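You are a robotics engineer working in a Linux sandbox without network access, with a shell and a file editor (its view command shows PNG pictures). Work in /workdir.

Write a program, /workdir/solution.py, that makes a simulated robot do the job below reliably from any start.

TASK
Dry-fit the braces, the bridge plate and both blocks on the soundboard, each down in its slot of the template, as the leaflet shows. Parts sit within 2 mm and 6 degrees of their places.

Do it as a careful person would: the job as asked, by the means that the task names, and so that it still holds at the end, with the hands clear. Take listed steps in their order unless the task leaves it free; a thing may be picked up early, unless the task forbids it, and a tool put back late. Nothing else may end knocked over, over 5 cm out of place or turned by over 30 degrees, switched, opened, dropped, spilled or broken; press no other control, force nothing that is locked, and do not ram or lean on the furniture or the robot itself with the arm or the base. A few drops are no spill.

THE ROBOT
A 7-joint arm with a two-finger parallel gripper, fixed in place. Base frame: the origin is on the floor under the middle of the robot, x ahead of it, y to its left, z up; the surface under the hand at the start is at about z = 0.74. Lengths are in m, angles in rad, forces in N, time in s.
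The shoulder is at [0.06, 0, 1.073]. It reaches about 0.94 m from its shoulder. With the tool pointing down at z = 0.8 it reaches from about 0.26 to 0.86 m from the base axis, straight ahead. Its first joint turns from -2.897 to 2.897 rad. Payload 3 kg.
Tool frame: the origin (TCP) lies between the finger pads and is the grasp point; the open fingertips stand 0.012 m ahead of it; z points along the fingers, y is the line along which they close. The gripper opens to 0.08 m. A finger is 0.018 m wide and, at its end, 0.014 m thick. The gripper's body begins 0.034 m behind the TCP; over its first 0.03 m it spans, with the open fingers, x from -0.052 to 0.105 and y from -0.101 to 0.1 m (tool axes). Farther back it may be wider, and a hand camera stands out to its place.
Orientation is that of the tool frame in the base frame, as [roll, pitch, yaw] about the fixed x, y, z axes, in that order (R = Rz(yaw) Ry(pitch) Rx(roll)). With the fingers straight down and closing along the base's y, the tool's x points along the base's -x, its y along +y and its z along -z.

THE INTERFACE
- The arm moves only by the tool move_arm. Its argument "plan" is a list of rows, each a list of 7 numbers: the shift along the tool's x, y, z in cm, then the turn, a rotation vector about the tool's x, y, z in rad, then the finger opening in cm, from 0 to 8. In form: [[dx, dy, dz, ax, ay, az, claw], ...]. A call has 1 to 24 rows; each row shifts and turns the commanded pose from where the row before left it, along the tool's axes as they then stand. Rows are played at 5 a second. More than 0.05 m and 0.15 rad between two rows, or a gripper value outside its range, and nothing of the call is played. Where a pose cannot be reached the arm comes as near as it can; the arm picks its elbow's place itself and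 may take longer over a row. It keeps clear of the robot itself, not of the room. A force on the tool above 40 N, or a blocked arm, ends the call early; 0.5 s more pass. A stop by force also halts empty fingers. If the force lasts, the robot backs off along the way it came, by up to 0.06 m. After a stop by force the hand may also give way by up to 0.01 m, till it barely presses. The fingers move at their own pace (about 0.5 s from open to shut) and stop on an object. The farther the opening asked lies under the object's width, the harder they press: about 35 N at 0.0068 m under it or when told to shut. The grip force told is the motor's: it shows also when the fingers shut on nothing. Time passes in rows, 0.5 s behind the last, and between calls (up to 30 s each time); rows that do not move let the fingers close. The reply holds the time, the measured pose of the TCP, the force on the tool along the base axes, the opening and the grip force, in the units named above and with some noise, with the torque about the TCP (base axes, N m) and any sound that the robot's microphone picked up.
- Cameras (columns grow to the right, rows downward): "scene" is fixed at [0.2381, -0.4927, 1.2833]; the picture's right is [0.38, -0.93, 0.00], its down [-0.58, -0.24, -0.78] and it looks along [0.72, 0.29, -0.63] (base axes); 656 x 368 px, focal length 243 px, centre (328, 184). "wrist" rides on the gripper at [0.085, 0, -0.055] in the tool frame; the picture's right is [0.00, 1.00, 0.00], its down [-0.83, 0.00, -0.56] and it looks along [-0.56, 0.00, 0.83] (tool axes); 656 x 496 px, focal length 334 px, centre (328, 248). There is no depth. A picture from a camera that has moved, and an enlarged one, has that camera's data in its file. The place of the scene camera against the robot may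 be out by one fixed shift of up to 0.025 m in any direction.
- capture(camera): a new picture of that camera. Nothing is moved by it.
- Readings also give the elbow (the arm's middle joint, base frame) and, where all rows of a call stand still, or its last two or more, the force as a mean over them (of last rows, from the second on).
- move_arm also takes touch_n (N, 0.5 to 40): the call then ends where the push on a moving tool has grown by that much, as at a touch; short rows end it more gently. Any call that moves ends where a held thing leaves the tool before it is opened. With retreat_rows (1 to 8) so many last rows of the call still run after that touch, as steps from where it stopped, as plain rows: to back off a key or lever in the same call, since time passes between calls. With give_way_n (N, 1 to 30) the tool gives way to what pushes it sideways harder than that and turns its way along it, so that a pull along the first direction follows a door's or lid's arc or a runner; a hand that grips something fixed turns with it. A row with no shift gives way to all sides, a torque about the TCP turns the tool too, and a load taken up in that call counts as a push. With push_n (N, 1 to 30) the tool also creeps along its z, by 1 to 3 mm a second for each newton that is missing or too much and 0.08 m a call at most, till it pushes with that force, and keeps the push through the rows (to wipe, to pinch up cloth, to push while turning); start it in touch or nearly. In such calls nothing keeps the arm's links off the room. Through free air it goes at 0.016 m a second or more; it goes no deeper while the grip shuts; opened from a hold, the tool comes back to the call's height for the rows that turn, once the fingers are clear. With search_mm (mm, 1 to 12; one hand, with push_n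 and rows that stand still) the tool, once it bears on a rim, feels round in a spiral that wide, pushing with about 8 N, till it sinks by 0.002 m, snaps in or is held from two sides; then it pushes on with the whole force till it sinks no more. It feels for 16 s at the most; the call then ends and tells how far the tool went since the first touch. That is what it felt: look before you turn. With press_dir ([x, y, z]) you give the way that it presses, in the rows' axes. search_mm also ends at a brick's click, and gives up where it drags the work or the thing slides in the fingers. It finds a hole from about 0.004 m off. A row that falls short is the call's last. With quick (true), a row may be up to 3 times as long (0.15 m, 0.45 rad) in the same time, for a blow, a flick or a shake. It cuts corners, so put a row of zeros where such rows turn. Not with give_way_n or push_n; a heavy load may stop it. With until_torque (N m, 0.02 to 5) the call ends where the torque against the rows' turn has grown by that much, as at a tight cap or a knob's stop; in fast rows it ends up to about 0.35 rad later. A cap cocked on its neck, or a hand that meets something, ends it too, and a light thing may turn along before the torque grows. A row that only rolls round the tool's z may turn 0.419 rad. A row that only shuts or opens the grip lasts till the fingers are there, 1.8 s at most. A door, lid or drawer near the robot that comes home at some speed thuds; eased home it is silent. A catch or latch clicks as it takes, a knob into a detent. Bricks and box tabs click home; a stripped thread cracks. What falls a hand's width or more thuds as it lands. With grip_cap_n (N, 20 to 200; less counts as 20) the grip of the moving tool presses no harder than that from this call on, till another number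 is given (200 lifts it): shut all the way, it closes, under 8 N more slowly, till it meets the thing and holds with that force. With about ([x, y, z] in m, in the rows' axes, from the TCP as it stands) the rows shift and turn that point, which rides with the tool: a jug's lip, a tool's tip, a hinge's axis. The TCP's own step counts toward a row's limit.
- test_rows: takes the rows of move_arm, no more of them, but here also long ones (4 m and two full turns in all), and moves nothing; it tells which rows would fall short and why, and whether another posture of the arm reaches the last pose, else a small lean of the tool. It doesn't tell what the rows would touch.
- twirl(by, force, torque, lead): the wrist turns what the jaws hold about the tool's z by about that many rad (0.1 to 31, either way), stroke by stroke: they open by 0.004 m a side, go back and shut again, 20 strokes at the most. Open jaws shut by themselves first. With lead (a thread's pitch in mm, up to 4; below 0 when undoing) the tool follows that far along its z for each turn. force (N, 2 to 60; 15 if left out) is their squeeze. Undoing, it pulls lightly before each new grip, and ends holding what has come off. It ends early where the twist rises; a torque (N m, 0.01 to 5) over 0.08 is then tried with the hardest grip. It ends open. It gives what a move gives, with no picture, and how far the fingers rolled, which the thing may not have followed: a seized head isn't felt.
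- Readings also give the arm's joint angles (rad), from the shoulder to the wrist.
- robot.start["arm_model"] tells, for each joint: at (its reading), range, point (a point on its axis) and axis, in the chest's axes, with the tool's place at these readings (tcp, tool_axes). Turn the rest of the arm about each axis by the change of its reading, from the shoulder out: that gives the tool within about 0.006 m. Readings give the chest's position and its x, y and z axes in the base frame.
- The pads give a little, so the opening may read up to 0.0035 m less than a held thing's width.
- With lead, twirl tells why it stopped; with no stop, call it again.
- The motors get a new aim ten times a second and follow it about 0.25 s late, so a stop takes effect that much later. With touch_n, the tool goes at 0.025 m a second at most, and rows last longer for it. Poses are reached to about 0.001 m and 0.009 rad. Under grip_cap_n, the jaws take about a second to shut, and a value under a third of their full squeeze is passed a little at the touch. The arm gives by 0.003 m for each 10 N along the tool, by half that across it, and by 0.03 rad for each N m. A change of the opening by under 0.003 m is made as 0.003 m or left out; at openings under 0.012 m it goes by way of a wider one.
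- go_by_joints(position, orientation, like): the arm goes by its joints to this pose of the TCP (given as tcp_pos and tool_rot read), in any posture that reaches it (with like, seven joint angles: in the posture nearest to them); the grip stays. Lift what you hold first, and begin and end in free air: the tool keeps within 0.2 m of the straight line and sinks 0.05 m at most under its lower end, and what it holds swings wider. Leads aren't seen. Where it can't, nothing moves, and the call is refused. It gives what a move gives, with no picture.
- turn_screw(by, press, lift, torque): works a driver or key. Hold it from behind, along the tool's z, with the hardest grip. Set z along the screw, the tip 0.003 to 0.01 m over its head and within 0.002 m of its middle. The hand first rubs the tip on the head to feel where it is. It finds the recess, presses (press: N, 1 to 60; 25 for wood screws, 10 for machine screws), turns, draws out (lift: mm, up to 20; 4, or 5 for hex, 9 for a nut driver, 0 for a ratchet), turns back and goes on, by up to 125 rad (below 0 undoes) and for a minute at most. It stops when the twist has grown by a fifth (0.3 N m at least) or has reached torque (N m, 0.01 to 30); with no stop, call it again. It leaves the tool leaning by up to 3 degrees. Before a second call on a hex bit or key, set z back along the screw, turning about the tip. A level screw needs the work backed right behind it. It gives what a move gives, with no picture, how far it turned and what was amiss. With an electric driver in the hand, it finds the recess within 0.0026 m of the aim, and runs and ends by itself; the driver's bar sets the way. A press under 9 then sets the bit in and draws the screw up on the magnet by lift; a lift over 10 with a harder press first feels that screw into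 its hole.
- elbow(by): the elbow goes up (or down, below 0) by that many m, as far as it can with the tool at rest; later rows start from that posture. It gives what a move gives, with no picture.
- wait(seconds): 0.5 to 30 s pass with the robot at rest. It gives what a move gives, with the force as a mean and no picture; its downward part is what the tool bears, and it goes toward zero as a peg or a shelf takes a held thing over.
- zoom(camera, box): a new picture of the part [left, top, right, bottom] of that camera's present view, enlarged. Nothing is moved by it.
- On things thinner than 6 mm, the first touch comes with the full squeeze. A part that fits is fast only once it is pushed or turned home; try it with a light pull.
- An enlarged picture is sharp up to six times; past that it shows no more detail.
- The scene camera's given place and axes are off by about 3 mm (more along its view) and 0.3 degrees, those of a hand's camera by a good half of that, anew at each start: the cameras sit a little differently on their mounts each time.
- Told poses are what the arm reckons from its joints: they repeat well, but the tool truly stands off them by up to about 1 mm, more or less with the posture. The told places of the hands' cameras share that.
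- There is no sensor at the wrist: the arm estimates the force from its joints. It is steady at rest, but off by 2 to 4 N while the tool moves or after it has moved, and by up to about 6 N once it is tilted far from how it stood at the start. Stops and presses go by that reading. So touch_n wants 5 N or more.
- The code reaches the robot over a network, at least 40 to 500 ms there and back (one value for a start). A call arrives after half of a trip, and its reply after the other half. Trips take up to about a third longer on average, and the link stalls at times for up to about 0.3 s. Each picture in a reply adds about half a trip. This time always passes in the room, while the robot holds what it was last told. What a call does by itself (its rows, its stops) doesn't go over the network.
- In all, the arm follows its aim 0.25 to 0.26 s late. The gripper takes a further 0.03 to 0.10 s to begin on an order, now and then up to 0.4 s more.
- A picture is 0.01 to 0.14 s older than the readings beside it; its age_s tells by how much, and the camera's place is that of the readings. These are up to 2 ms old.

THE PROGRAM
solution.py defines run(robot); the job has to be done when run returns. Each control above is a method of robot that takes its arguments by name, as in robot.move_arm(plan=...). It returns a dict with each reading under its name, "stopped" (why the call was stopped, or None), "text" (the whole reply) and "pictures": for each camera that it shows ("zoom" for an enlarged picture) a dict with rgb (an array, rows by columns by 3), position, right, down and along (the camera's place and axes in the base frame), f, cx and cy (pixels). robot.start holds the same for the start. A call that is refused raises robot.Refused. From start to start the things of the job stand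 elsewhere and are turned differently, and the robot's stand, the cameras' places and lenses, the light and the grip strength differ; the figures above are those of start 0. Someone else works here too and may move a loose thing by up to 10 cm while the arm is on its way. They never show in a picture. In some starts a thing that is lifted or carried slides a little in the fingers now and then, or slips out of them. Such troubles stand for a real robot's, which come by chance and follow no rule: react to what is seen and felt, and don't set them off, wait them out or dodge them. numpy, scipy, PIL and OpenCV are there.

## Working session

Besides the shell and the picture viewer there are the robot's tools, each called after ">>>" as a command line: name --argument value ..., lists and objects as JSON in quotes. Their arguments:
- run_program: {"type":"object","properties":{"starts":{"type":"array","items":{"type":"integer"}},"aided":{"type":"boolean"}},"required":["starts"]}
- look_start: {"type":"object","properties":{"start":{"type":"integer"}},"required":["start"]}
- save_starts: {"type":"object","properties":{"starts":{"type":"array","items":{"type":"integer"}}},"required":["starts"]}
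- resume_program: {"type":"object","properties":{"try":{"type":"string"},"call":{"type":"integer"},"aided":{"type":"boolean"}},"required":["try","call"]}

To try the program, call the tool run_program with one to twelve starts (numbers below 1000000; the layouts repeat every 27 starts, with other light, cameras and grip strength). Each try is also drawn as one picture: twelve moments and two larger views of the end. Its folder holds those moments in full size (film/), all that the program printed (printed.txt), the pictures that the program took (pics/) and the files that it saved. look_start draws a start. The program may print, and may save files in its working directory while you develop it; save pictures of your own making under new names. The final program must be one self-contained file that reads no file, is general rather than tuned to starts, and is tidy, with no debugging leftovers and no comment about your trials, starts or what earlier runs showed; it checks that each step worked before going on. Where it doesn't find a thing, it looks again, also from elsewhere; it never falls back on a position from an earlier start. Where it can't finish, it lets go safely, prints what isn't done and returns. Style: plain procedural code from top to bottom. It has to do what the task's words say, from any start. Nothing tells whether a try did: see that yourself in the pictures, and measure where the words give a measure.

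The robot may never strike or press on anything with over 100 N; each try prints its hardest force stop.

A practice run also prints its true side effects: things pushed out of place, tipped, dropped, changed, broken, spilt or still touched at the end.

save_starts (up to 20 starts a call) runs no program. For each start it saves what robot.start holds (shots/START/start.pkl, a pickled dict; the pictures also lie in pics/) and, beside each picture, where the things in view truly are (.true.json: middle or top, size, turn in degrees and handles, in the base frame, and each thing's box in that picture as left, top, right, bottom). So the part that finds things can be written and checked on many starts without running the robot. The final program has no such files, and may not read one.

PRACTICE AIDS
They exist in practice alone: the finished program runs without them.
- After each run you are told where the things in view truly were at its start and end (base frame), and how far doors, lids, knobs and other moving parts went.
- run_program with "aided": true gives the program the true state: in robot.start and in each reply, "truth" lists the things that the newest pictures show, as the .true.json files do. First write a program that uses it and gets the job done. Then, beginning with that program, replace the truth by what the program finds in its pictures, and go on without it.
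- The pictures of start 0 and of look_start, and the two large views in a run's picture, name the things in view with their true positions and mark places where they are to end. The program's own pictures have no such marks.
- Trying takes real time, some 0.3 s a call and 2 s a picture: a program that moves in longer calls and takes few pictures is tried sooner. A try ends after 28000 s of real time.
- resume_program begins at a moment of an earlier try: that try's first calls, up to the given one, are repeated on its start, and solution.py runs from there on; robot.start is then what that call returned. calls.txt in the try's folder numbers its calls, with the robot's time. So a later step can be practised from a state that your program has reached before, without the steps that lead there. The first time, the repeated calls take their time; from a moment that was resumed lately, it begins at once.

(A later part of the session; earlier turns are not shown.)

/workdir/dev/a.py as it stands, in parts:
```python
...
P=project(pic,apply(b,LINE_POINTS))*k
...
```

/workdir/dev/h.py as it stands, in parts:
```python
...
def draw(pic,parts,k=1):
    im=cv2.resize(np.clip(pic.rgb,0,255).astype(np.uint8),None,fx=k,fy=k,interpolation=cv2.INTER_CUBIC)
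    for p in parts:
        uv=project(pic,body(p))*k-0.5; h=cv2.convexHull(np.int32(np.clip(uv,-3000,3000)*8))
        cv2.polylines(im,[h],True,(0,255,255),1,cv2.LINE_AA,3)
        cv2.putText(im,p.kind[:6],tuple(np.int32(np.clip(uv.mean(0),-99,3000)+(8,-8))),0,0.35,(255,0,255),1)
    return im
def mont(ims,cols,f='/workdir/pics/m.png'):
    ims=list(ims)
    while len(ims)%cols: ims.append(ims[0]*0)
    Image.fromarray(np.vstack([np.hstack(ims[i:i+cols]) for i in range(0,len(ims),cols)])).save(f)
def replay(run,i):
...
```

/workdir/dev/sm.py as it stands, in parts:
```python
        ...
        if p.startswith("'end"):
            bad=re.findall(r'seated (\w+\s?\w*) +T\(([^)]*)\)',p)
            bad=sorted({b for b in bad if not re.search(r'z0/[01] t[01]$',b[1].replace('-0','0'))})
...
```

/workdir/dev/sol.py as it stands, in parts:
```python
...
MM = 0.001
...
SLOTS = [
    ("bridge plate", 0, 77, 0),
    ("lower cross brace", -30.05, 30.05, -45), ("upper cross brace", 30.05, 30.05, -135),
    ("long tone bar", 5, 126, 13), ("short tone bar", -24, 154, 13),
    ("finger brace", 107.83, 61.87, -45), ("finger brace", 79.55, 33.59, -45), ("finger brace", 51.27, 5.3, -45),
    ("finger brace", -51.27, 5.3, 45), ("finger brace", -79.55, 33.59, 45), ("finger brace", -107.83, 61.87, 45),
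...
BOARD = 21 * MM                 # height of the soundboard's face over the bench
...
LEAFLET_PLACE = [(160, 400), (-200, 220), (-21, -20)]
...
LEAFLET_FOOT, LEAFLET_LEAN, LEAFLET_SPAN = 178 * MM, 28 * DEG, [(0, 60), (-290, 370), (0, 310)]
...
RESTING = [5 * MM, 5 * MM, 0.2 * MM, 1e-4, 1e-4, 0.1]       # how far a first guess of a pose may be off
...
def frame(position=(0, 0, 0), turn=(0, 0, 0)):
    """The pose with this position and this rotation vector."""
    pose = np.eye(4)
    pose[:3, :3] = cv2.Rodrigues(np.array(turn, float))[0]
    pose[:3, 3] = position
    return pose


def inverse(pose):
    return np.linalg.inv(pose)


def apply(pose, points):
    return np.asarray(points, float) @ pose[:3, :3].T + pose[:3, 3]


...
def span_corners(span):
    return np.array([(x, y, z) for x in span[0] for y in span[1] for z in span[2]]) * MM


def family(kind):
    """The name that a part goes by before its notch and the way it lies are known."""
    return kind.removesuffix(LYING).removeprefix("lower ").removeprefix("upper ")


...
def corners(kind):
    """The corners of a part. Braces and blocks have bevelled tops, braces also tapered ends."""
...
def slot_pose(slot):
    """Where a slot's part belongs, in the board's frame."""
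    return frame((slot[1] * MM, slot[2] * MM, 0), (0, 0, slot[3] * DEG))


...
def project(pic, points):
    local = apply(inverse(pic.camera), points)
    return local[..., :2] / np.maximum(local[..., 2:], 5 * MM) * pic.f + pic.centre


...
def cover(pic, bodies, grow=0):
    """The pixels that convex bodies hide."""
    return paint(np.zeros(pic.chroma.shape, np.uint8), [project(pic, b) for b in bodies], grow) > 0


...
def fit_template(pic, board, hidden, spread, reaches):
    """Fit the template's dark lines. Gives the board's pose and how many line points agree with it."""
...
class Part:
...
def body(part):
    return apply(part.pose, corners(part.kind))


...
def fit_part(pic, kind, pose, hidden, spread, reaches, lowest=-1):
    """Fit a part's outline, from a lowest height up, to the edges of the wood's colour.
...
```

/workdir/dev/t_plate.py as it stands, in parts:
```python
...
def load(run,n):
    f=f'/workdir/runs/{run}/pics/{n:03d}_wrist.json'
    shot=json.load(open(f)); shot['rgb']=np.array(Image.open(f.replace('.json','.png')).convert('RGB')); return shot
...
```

View /workdir/pics/m.png

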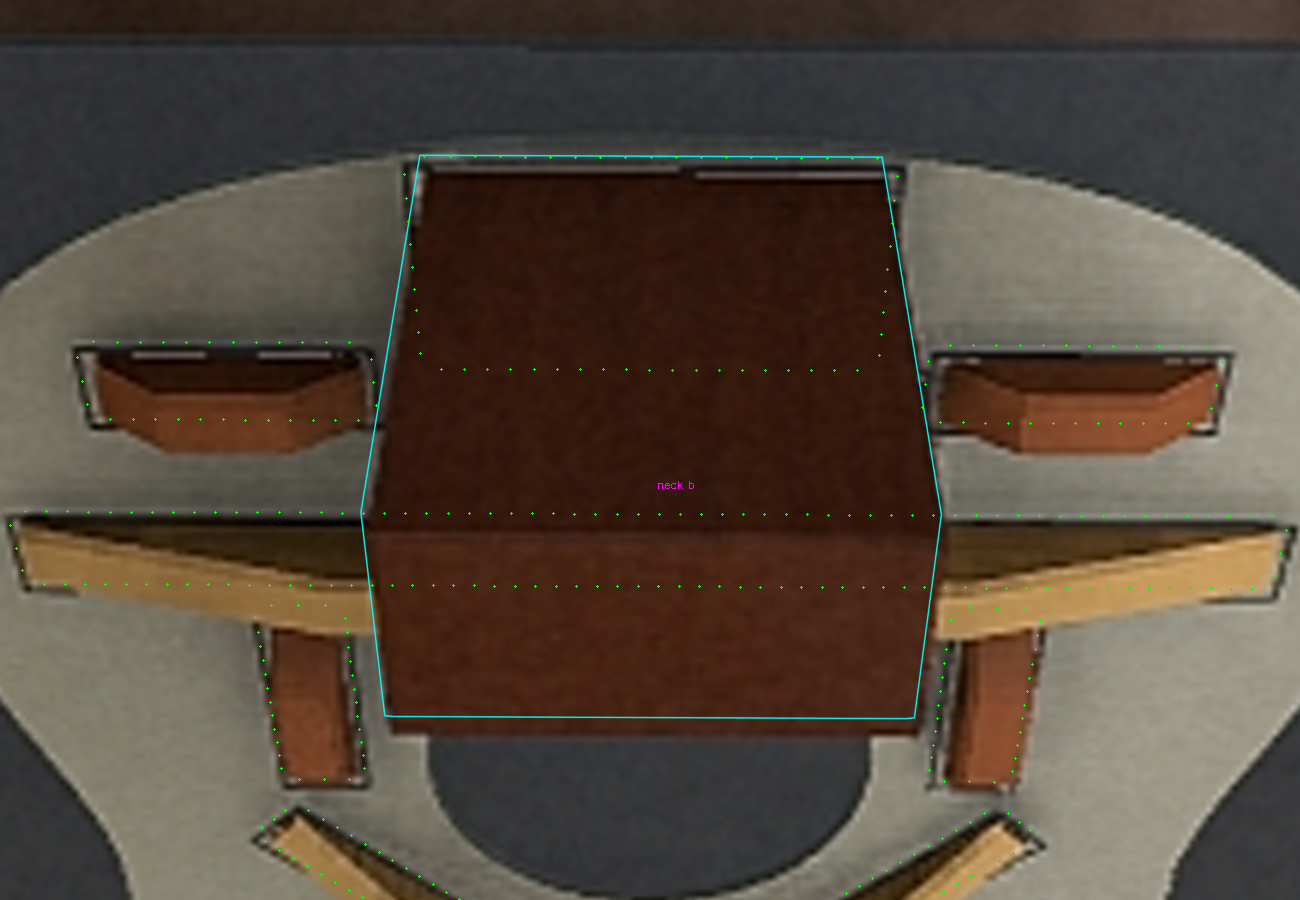

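```bash
cd /workdir; python3 - <<'E'
import glob,re,numpy as np
np.set_printoptions(precision=2,suppress=True,linewidth=200)
R=[]
for f in sorted(glob.glob('runs/05[125]_*/log.txt')):
    end=False; last=None; prev=None
    for l in open(f):
        if l.startswith("slot ('end'"): end=True
        if l.startswith('held'): prev='held'
        if l.startswith('board'):
            m=re.search(r'\[([-\d.]+) ([-\d.]+) ([-\d.]+) \| ([-\d.]+) ([-\d.]+) ([-\d.]+)\] (\d+)',l); last=list(map(float,m.groups()))
            if prev=='held': R.append(('ins','',last,0)); prev=None
        if l.startswith('seated'):
            m=re.search(r'\] ([\d.]+) ([\d.]+) ([\d.]+)$',l.strip())
            R.append(('end' if end else 'side',l[7:12],last,float(m[1])))
for w in ('ins','side','end'):
    A=np.array([r[2]+[r[3]] for r in R if r[0]==w])
    print(w,len(A))
    for lo,hi in ((0,20),(20,40),(40,60),(60,100),(100,200),(200,2000)):
        B=A[(A[:,6]>=lo)&(A[:,6]<hi)]
        if len(B): print('  ',lo,hi,len(B),'mean',B[:,:3].mean(0),'sd',B[:,:3].std(0),'max',abs(B[:,:3]).max(0),'off med %.2f'%np.median(B[:,7]))
print([(r[1],r[2][:3],r[2][6],r[3]) for r in R if r[0]=='side' and r[2][6]<45])
E
```

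```text
ins 528
   0 20 47 mean [-0.    0.02 -0.  ] sd [0.03 0.1  0.03] max [0.2 0.7 0.2] off med 0.00
   20 40 43 mean [-0.15 -0.01 -0.09] sd [0.4  0.28 0.25] max [1.1 1.2 0.8] off med 0.00
   40 60 92 mean [-0.13 -0.09 -0.01] sd [0.34 0.31 0.24] max [1.  0.8 0.7] off med 0.00
   60 100 89 mean [-0.04 -0.06  0.02] sd [0.29 0.25 0.2 ] max [0.8 0.8 0.6] off med 0.00
   100 200 162 mean [-0.1  0.   0. ] sd [0.29 0.31 0.23] max [1.  1.1 0.8] off med 0.00
   200 2000 95 mean [-0.1  -0.07  0.01] sd [0.27 0.29 0.19] max [1.1 1.  0.6] off med 0.00
side 533
   0 20 31 mean [0. 0. 0.] sd [0. 0. 0.] max [0. 0. 0.] off med 0.68
   20 40 31 mean [ 0.09 -0.04 -0.06] sd [0.34 0.36 0.96] max [1.2 1.  2.7] off med 0.83
   40 60 1 mean [ 0.4 -0.4 -0.2] sd [0. 0. 0.] max [0.4 0.4 0.2] off med 0.47
   60 100 50 mean [-0.05 -0.16 -0.08] sd [0.29 0.26 0.31] max [0.9 0.7 1.1] off med 0.54
   100 200 213 mean [-0.09 -0.09 -0.06] sd [0.28 0.24 0.25] max [1.  0.8 1.2] off med 0.59
   200 2000 207 mean [-0.04 -0.   -0.07] sd [0.19 0.26 0.21] max [0.6 1.4 0.7] off med 0.57
end 1566
   0 20 612 mean [0. 0. 0.] sd [0. 0. 0.] max [0. 0. 0.] off med 0.63
   20 40 576 mean [ 0.29 -0.03 -0.07] sd [0.25 0.23 0.15] max [0.7 0.8 0.4] off med 0.51
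   40 60 378 mean [ 0.29 -0.08 -0.11] sd [0.3  0.24 0.15] max [0.8 0.6 0.5] off med 0.48
[('neck ', [0.4, 0.3, 0.7], 22.0, 0.72), ('tail ', [0.0, 0.0, 0.0], 0.0, 0.37), ('neck ', [1.2, -0.2, -0.4], 28.0, 0.6), ('tail ', [0.0, 0.0, 0.0], 0.0, 1.5), ('neck ', [-0.2, 0.1, 0.3], 27.0, 1.12), ('tail ', [0.0, 0.0, 0.0], 0.0, 0.62), ('neck ', [0.0, -0.1, -0.4], 26.0, 0.61), ('tail ', [-0.0, 0.0, 0.0], 0.0, 0.31), ('neck ', [0.1, -0.2, -0.3], 27.0, 1.65), ('tail ', [0.0, 0.0, 0.0], 0.0, 1.11), ('neck ', [0.1, 0.1, 0.3], 24.0, 0.62), ('tail ', [0.0, 0.0, 0.0], 0.0, 0.8), ('neck ', [-0.6, -0.1, 0.1], 27.0, 0.77), ('tail ', [0.0, 0.0, 0.0], 0.0, 1.1), ('neck ', [-0.5, 0.3, 0.9], 26.0, 1.03), ('tail ', [-0.0, 0.0, 0.0], 0.0, 0.26), ('neck ', [0.5, 0.3, 1.0], 26.0, 0.45), ('tail ', [0.0, 0.0, 0.0], 0.0, 0.54), ('neck ', [-0.0, -0.3, -0.6], 26.0, 1.3), ('tail ', [0.0, 0.0, 0.0], 0.0, 0.96), ('neck ', [0.1, 0.2, 0.5], 26.0, 0.51), ('tail ', [0.0, 0.0, 0.0], 0.0, 0.95), ('neck ', [0.0, -0.3, -0.7], 23.0, 1.23), ('tail ', [0.0, -0.0, 0.0], 0.0, 0.68), ('neck ', [0.3, 0.2, 0.6], 22.0, 0.57), ('tail ', [-0.0, 0.0, 0.0], 0.0, 0.63), ('neck ', [0.4, 0.2, 0.5], 25.0, 0.89), ('tail ', [-0.0, 0.0, 0.0], 0.0, 1.12), ('neck ', [0.3, 0.5, 1.3], 23.0, 1.1), ('tail ', [0.0, 0.0, 0.0], 0.0, 1.52), ('neck ', [0.3, 0.1, 0.4], 21.0, 0.97), ('tail ', [-0.0, -0.0, 0.0], 0.0, 0.98), ('neck ', [-0.2, 0.2, 0.4], 28.0, 0.6), ('tail ', [0.0, -0.0, 0.0], 0.0, 0.55), ('neck ', [0.4, -0.3, -0.9], 25.0, 1.62), ('tail ', [0.0, 0.0, 0.0], 0.0, 0.34), ('neck ', [-0.0, -0.1, -0.2], 24.0, 0.52), ('tail ', [-0.0, 0.0, 0.0], 0.0, 0.74), ('neck ', [-0.2, -1.0, -2.5], 27.0, 2.95), ('neck ', [0.2, -1.0, -2.7], 27.0, 3.14), ('neck ', [0.2, -0.9, -2.4], 23.0, 1.71), ('tail ', [-0.0, 0.0, 0.0], 0.0, 0.54), ('neck ', [-0.3, -0.1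, -0.3], 28.0, 1.26), ('tail ', [-0.0, 0.0, 0.0], 0.0, 0.75), ('neck ', [0.0, -0.1, -0.2], 24.0, 1.21), ('tail ', [0.0, 0.0, 0.0], 0.0, 0.55), ('neck ', [0.1, -0.0, -0.1], 25.0, 1.04), ('tail ', [0.0, 0.0, 0.0], 0.0, 5.06), ('tail ', [0.0, 0.0, 0.0], 0.0, 5.1), ('tail ', [0.0, 0.0, 0.0], 0.0, 0.62), ('neck ', [-0.1, 0.2, 0.6], 22.0, 0.78), ('tail ', [0.0, 0.0, 0.0], 0.0, 0.59), ('neck ', [-0.4, 0.1, 0.5], 29.0, 0.8), ('tail ', [0.0, 0.0, 0.0], 0.0, 0.37), ('neck ', [-0.2, 0.1, 0.2], 25.0, 0.37), ('tail ', [0.0, 0.0, 0.0], 0.0, 0.6), ('neck ', [0.3, 0.2, 0.6], 27.0, 0.69), ('tail ', [0.0, 0.0, 0.0], 0.0, 0.84), ('neck ', [0.4, 0.1, 0.5], 26.0, 0.47), ('tail ', [-0.0, 0.0, 0.0], 0.0, 0.52), ('neck ', [0.3, 0.2, 0.5], 28.0, 0.83), ('tail ', [0.0, 0.0, 0.0], 0.0, 0.79)]
```

```bash
cd /workdir/dev; cat > t_seat.py <<'E'
from h import *
import re,sol,sys
from multiprocessing import Pool
sol._out=lambda t:None
def work(f):
    run=f.split('/')[-2]; out=[]
    for l in open(f):
        if l.startswith("slot ('end'"): break
        if l.startswith('slot'): slot=eval(l[5:])
        if l.startswith('  pic'): i=int(l[5:])
        if l.startswith('seated'):
            job,pic=replay(run,i)
            g=job.board@slot_pose(slot)
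            part=min(job.parts,key=lambda p:np.linalg.norm(p.pose[:3,3]-g[:3,3]))
            T=re.search(r'T\(([^)]*)\)',l)[1]
            hidden=cover(pic,[body(p) for p in job.parts],1)
            board,count=fit_template(pic, job.board, hidden, [MM] * 3 + [0.002] * 3, [2.5 * MM, 1.5 * MM, MM])
            if count<35: board=job.board
            goal=board@inverse(job.board)@part.pose
            hidden = cover(pic, [body(p) for p in job.parts if p is not part], 1)
            r=[]
            for spread in (RESTING,[5*MM,5*MM,0.2*MM,1e-4,0.03,0.1]):
                pose, share, agree = fit_part(pic, part.kind, goal, hidden, spread, [6 * MM, 4 * MM, 2 * MM, MM], 2.5 * MM)
                r+=[np.linalg.norm(apply(pose, corners(part.kind)) - apply(goal, corners(part.kind)), axis=1).max()*1000,agree]
            out.append((run,i,slot[0],T,r))
    return out
with Pool(2) as P: R=sum(P.map(work,sorted(glob.glob('/workdir/runs/05[125]_*/log.txt'))),[])
np.set_printoptions(precision=2)
for k in dict.fromkeys(s[0] for s in SLOTS):
    A=np.array([r[4] for r in R if r[2]==k])
    print(k,len(A),'med',np.median(A,0),'90%',np.percentile(A[:,[0,2]],90,axis=0))
for r in R:
    if max(r[4][0],r[4][2])>1.5 or r[4][1]<0.93: print(r[:4],np.array(r[4]))
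E
time python3 t_seat.py
```

```text
bridge plate 32 med [0.47 1.   0.49 1.  ] 90% [0.76 0.91]
lower cross brace 29 med [0.59 0.98 0.69 0.98] 90% [0.69 1.  ]
upper cross brace 29 med [0.67 1.   0.85 1.  ] 90% [0.87 1.12]
long tone bar 29 med [0.58 1.   0.63 1.  ] 90% [0.71 0.88]
short tone bar 29 med [0.57 1.   0.59 1.  ] 90% [0.74 0.77]
finger brace 178 med [0.55 1.   0.53 1.  ] 90% [0.71 0.7 ]
transverse bar 29 med [0.68 1.   0.66 1.  ] 90% [0.76 0.87]
cedar brace 116 med [0.58 1.   0.56 1.  ] 90% [0.8 0.8]
neck block 31 med [0.91 1.   1.28 1.  ] 90% [1.41 1.67]
tail block 31 med [0.68 1.   0.67 1.  ] 90% [1.5  1.51]
('051_start28', 59, 'neck block', 'neck [-2  0] z0/0 t0') [1.47 1.   1.68 1.  ]
('051_start28', 63, 'tail block', 'tail [0 0] z0/0 t0') [1.5  1.   1.52 1.  ]
('051_start30', 19, 'upper cross brace', 'uppe [-1  1] z0/0 t0') [0.63 1.   1.58 1.  ]
('051_start30', 66, 'neck block', 'neck [ 0 -1] z0/0 t0') [1.45 1.   1.67 1.  ]
('051_start32', 8, 'bridge plate', 'brid [-4  0] z0/4 t2') [4.13 1.   3.5  1.  ]
('051_start32', 11, 'bridge plate', 'brid [-4  0] z0/4 t2') [4.46 1.   3.84 1.  ]
('051_start37', 35, 'finger brace', 'fing [1 0] z0/2 t3') [2.31 1.   2.18 1.  ]
('051_start37', 38, 'finger brace', 'fing [-1  0] z0/2 t3') [2.26 1.   2.16 1.  ]
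('052_start43', 10, 'bridge plate', 'lowe [ 95 203] z-21/-9 t0') [3.93 0.95 3.68 0.98]
('052_start48', 57, 'neck block', 'neck [0 0] z0/0 t0') [1.66 1.   1.69 1.  ]
('052_start48', 61, 'tail block', 'shor [-25 -53] z0/-55 t0') [1.52 1.   1.51 1.  ]
('055_start66', 71, 'neck block', 'neck [0 0] z0/0 t0') [1.07 1.   1.67 1.  ]
('055_start67', 64, 'neck block', 'neck [2 0] z0/0 t0') [0.91 1.   1.57 1.  ]
('055_start67', 68, 'tail block', 'tail [-7  0] z0/3 t3') [5.06 0.78 7.99 1.  ]
('055_start67', 71, 'tail block', 'tail [-7  0] z0/3 t3') [5.1  0.79 8.12 1.  ]
('055_start85', 43, 'finger brace', 'fing [-3  1] z0/3 t4') [3.58 1.   3.46 1.  ]
('055_start85', 46, 'finger brace', 'fing [-3  1] z0/3 t4') [3.66 1.   3.54 1.  ]
real	0m36.207s
user	1m3.070s
sys	0m1.712s
```

```bash
cd /workdir; python3 dev/sm.py 4000 '055_start68' | sed -n 3p | cut -c 850-2400; python3 - <<'E'
import glob,re,collections
n=0;bad=collections.Counter()
for f in sorted(glob.glob('/workdir/runs/05[125]_*/log.txt')):
    t=open(f).read()
    if "slot ('end'" not in t: continue
    L=[l for l in t.split("slot ('end'")[1].splitlines() if l.startswith('seated')]
    for k in range(0,len(L),3):
        V=[list(map(float,l.split()[-3:])) for l in L[k:k+3]]; n+=1
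        lim=2.3 if 'neck' in L[k][:14] or 'tail' in L[k][:14] else 1.6
        if not any(o<lim and s>=0.3 and a>0.85 for o,s,a in V): bad[L[k][7:13]]+=1
print(n,bad)
E
```

```text
tone bar on its side [83.9 508.0 -21.0 | 0 0 -6.5] False p40 p41 found short tone bar on its side [29.6 439.6 -20.9 | 0 0 0.4] False p42 p43 found short tone bar on its side [29.6 439.8 -20.9 | 0 0 1.5] False p44 p45 found short tone bar [28.3 446.9 -21.0 | 0 0 1.7] False plan short[0|0 180.0 0] 0.07 True p46 p47 held [0.2 0.5 0 | 0 0 -0.1] 0.65 1.00 [1 1] down [0.8 0 -0.8 | 0.4 -0.2 0] p48 seated short  T(shor [ 0 -1] z0/0 t0) [-0.5 -0.3 0 | 0 0 -0.1] 0.67 0.68 1.00 
522 Counter({'finger': 1})
```

```bash
cd /workdir/dev; cat > a.py <<'E'
from h import *
import collections
want=collections.Counter(family(s[0]) for s in SLOTS)
ims=[]
for f in sorted(glob.glob('/workdir/runs/05[125]_*/log.pkl')):
    L=pickle.load(open(f,'rb')); run=f.split('/')[-2]; told=set()
    for i,e in enumerate(L):
        c=collections.Counter(family(p['kind']) for p in e['parts'])
        for k in c:
            if c[k]>want[k] and k not in told:
                told.add(k)
                new=[p for p in e['parts'] if family(p['kind'])==k][-1]
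                print(run,i,k,c[k],(inverse(e['board'])@new['pose'])[:3,3]*1000,'till',max(j for j,e2 in enumerate(L) if sum(family(p['kind'])==k for p in e2['parts'])>want[k]))
                job,pic=replay(run,i-1); ims.append(draw(pic,[Part(p['kind'],p['pose']) for p in e['parts'] if family(p['kind'])==k]))
mont(ims[:6],3)
E
python3 a.py
```

```text
052_start47 4 finger brace 7 [-204.3 -180.2  -21. ] till 60
055_start74 4 finger brace 7 [-204.7 -179.9  -21. ] till 29
```

View /workdir/pics/m.png

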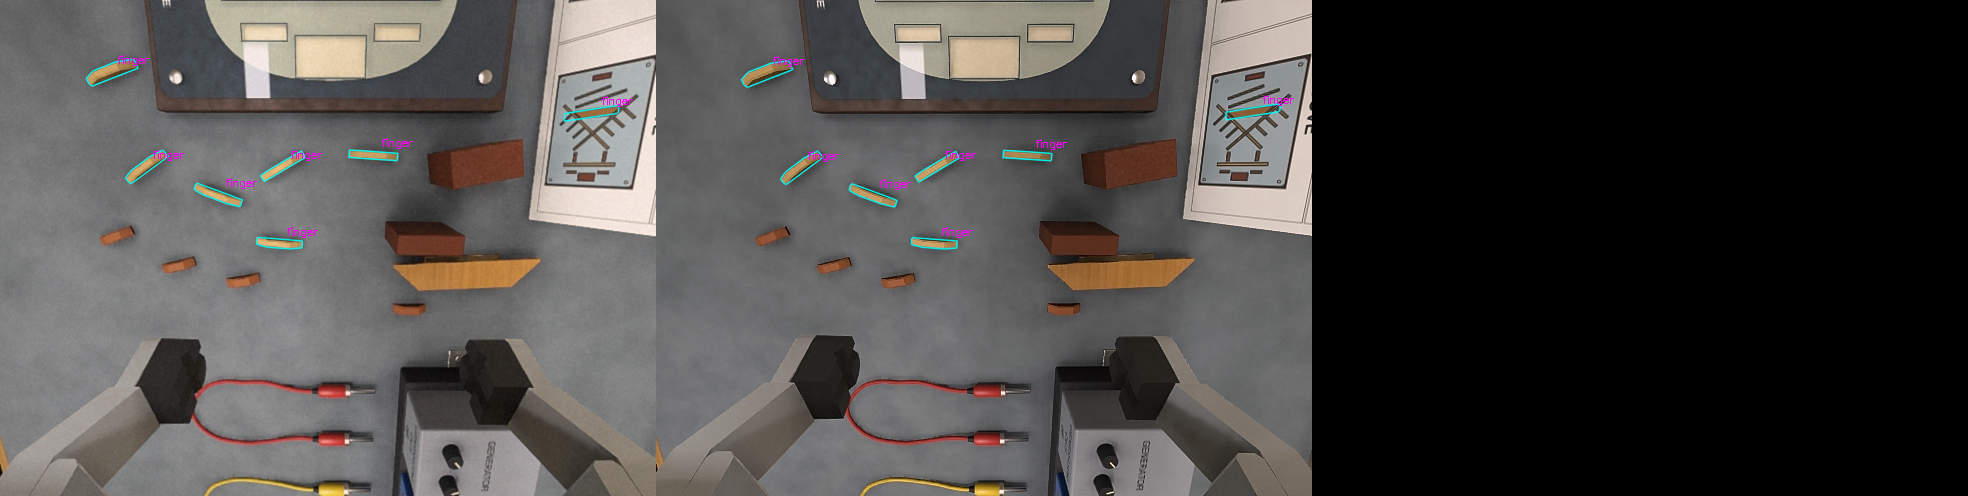

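```bash
cd /workdir/dev; cat > a.py <<'E'
from h import *
for f in sorted(glob.glob('/workdir/runs/05[125]_*/log.pkl')):
    L=pickle.load(open(f,'rb')); run=f.split('/')[-2]; seen=set()
    for i,e in enumerate(L):
        for p in e['parts']:
            m=(inverse(e['board'])@p['pose'])[:3,3]*1000
            if m[0]>150 and p['kind'] not in seen:
                seen.add(p['kind']); print(run,i,p['kind'],m)
ims=[]
for run,i in (('055_start74',3),('055_start78',3),('055_start54',3),('055_start74',1)):
    job,pic=replay(run,i)
    im=draw(pic,[])
    for pose,span,col in ((job.board,LEAFLET_PLACE,(0,255,0)),(job.board @ frame((LEAFLET_FOOT, 0, -BOARD), (0, LEAFLET_LEAN, 0)),[(0,1),(-290,370),(0,150)],(255,0,0))):
        cv2.polylines(im,[cv2.convexHull(np.int32(np.clip(project(pic,apply(pose,span_corners(span))),-3000,3000)))],True,col,1)
    ims.append(im)
mont(ims,2)
E
python3 a.py
```

```text
051_start27 4 neck block [ 158.5 -262.2  -21.1]
051_start28 4 tail block [ 197.6 -315.   -21.1]
051_start28 4 bridge plate [ 152.7 -383.1   -8. ]
051_start31 4 neck block [ 157.7 -283.5  -21.1]
051_start37 4 tail block [ 195.7 -301.9  -21. ]
051_start37 4 neck block [ 204.6 -249.7  -21. ]
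051_start51 4 tail block [ 168.9 -326.6  -21.1]
051_start51 4 neck block [ 201.2 -239.2  -21.1]
052_start42 88 neck block [ 150.1 -269.1  -22.4]
052_start43 4 tail block [ 159.2 -323.8  -21. ]
052_start44 4 neck block [ 161.1 -268.8  -21.1]
052_start47 4 finger brace [ 253.5 -215.7  -21. ]
052_start48 4 tail block [ 224.5 -316.6  -21. ]
052_start49 4 neck block [ 179.5 -248.3  -21.1]
052_start58 4 neck block [ 157.6 -283.1  -21.1]
052_start78 4 tail block [ 168.7 -327.   -21. ]
052_start78 4 neck block [ 201.  -239.7  -21. ]
055_start54 4 neck block [ 158.3 -262.3  -21.1]
055_start71 4 neck block [ 161.  -268.5  -21.1]
055_start74 4 finger brace [ 260.5 -214.3  -21. ]
055_start78 4 tail block [ 168.  -326.4  -21. ]
055_start78 4 neck block [ 200.4 -239.3  -21.1]
055_start85 4 neck block [ 158.  -283.2  -21.1]
```

View /workdir/pics/m.png

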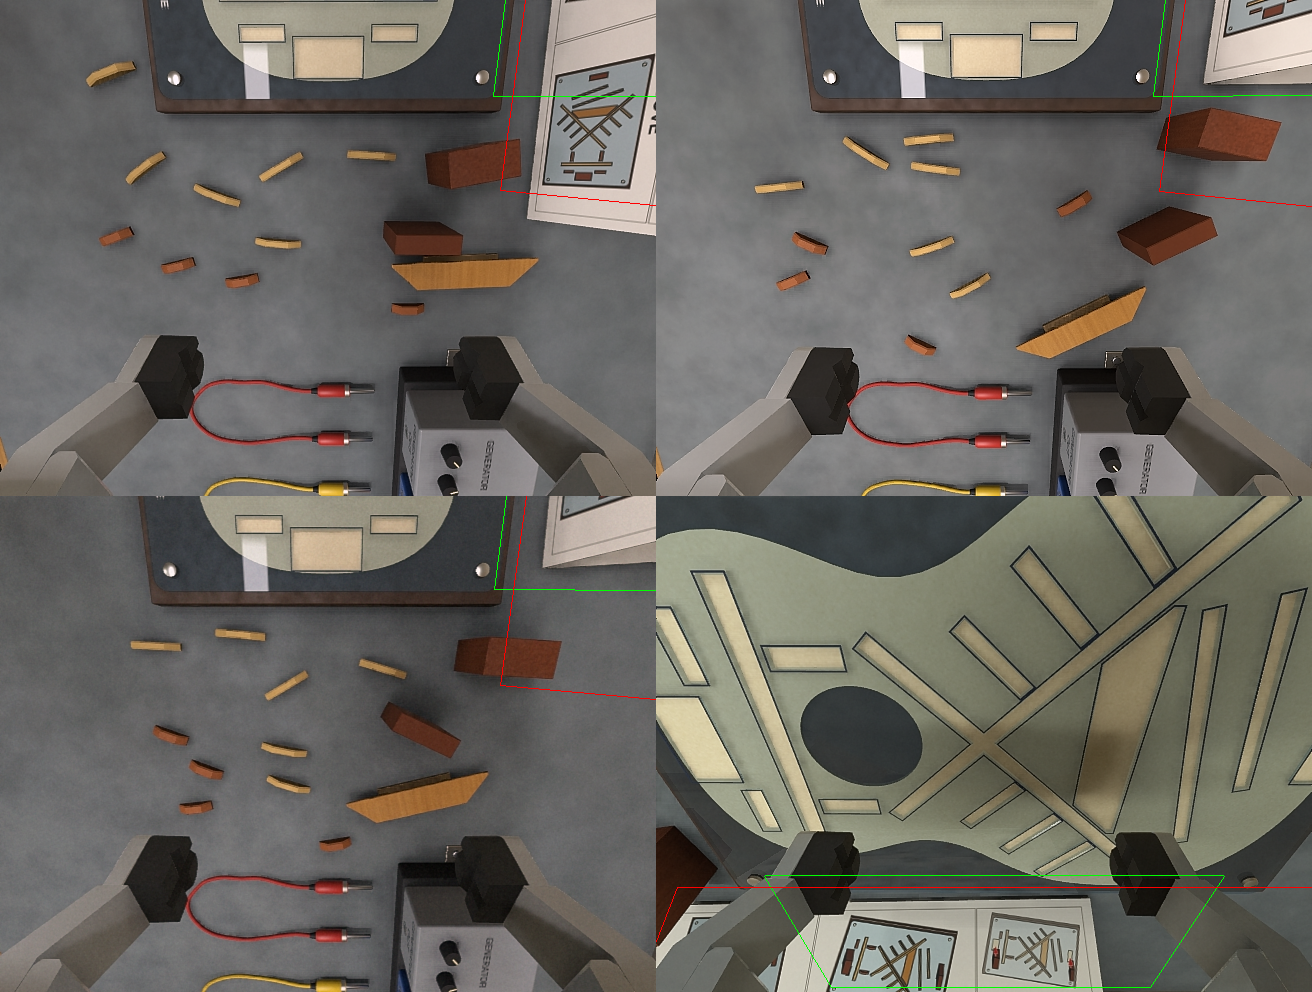

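```bash
cd /workdir; awk '/pic 76/,/pic 79/' runs/055_start60/log.txt | cut -c1-130; grep -l "block on its side" runs/*/log.txt | while read f; do echo $f $(grep -c "found.*block on its side" $f) $(grep "seated \(neck\|tail\)" $f | grep -o "T(\(neck\|tail\)[^)]*)" | tail -2); done 2>/dev/null | grep -v " 0 "
```

```text
  pic 76
    #373 t=891.0 move 4 {'touch_n': 8} -> [ 573.1 -445.8  812.7] op=38.0 g=0 F=[ 0. -2. -0.] q=[-0.4  0.8 -0.4  1.7  0.4  0.8 -0.1
    #374 t=893.6 move 10 {'touch_n': 8} -> [ 573.6 -446.2  792.2] op=38.0 g=0 F=[ 1. -1. -0.] q=[-0.4  0.8 -0.4  1.6  0.4  0.7 -0.
    #375 t=894.5 move 1  -> [ 573.4 -446.3  792.1] op=29.6 g=41 F=[ 1. -1.  0.] q=[-0.4  0.8 -0.4  1.6  0.4  0.7 -0.2] e=[ 31 -13 
    #376 t=895.9 move 4  -> [ 573.5 -445.4  816.6] op=29.6 g=41 F=[ 2. -1. -3.] q=[-0.4  0.8 -0.4  1.7  0.4  0.8 -0.1] e=[ 30 -13 
    #377 t=897.5 move 9  -> [ 610.4 -369.6  846.4] op=0.0 g=31 F=[-0. -2. -1.] q=[-0.3  0.7 -0.3  1.8  0.3  0.8 -0.3] e=[ 29  -9 1
STOP<4: the held thing left the tool; the commande>
TROUBLE 0.00
    #378 t=898.3 move 1  -> [ 610.5 -369.3  846.6] op=35.9 g=0 F=[-0. -2. -1.] q=[-0.3  0.7 -0.3  1.8  0.3  0.8 -0.3] e=[ 29 -10 1
    #379 t=899.9 move 5  -> [ 610.5 -368.8  891.9] op=35.9 g=0 F=[ 0. -1. -2.] q=[-0.3  0.6 -0.4  1.8  0.3  0.8 -0.3] e=[ 28  -9 1
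    #380 t=902.1 move 8  -> [ 611.6 -370.1  985.6] op=79.8 g=0 F=[ 1. -1. -2.] q=[-0.4  0.8 -0.4  1.2  0.2  1.7 -0.2] e=[ 30 -12 1
  pic 77
    #382 t=905.3 move 8  -> [ 634.3 -403.9  823.5] op=79.8 g=0 F=[ 2. -1. -1.] q=[-0.4  1.1 -0.3  0.9  0.2  1.5 -0.1] e=[ 33 -16 1
  pic 78
  stray neck block on its side 0 [-53.4 -299.8 -21.0 | 0.0 0.0 142.3] 1.00 1.00
  stray neck block on its side 0 [-53.2 -300.0 -20.7 | -0.5 0.4 142.3] 1.00 1.00
  stray neck block on its side 0 [-53.6 -300.1 -21.0 | -0.0 0.0 -37.7] 1.00 1.00
  stray neck block on its side 0 [-53.3 -300.4 -20.5 | -0.5 -0.6 -37.7] 1.00 1.00
  stray neck block 0 [-59.3 -297.1 -21.0 | 0.0 0.0 68.9] 1.00 0.18
  stray neck block 0 [-66.7 -292.2 -15.2 | 17.9 10.2 51.0] 1.00 0.59
found neck block on its side [-53.4 -299.8 -21.0 | 0.0 0.0 142.3] False
    #384 t=910.3 move 16  -> [ 596.3 -405.1  811.7] op=73.7 g=0 F=[ 0.  1. -2.] q=[-0.6  0.9 -0.3  1.5  1.1  1.2  0.8] e=[ 28 -18 
    #385 t=912.3 move 4 {'touch_n': 8} -> [ 596.  -404.9  776.5] op=73.7 g=0 F=[-1.  1. -2.] q=[-0.6  0.9 -0.2  1.5  1.1  1.2  0.8
    #386 t=914.9 move 10 {'touch_n': 8} -> [ 596.1 -404.9  756.6] op=73.7 g=0 F=[-1.  1. -2.] q=[-0.6  1.  -0.2  1.5  1.1  1.2  0.
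    #387 t=916.3 move 1  -> [ 596.1 -404.9  756.5] op=57.5 g=41 F=[-1.  1. -2.] q=[-0.6  1.  -0.2  1.5  1.1  1.2  0.7] e=[ 29 -19 
    #388 t=917.7 move 4  -> [ 596.1 -404.5  781.5] op=57.5 g=41 F=[ 0.  1. -4.] q=[-0.6  0.9 -0.2  1.5  1.1  1.2  0.8] e=[ 28 -19 
    #389 t=926.4 move 24  -> [ 576.9 -441.3  813. ] op=57.5 g=41 F=[ 1. -1. -2.] q=[-1.1  0.7  0.4  1.8  0.6  0.5 -1.7] e=[ 21 -22
    #390 t=928.0 move 5  -> [ 573.6 -447.5  813.3] op=57.5 g=41 F=[ 1.  1. -2.] q=[-1.3  0.9  0.5  1.6  0.5  0.9 -2.1] e=[ 18 -26 
    #391 t=932.7 move 24 {'touch_n': 8} -> [ 573.8 -447.7  797.6] op=57.5 g=41 F=[-0.  2. -0.] q=[-1.3  0.9  0.5  1.6  0.5  0.9 -2
    #392 t=933.4 move 1  -> [ 572.7 -447.   798.5] op=57.5 g=40 F=[ 0.  1. -2.] q=[-1.3  0.9  0.5  1.6  0.5  0.9 -2.1] e=[ 18 -27 
    #393 t=934.7 move 1  -> [ 572.8 -447.   798.4] op=63.6 g=0 F=[-0.  1. -1.] q=[-1.3  0.9  0.5  1.6  0.5  0.9 -2.1] e=[ 18 -27 1
    #394 t=936.3 move 5  -> [ 573.  -447.   843.4] op=63.6 g=0 F=[-0.  0. -2.] q=[-1.3  0.8  0.5  1.6  0.5  0.9 -2.1] e=[ 17 -26 1
    #395 t=940.9 move 19  -> [ 574.9 -446.5  931.2] op=79.6 g=0 F=[ 1. -1. -2.] q=[-0.6  0.9 -0.1  1.1  0.   1.6 -0.1] e=[ 28 -18 
  pic 79
runs/047_start26/log.txt 7 T(neck [-1 0] z0/0 t0) T(neck [-1 0] z0/0 t0)
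runs/055_start60/log.txt 1 T(neck [1 1] z0/0 t180) T(neck [1 1] z0/0 t180)
```

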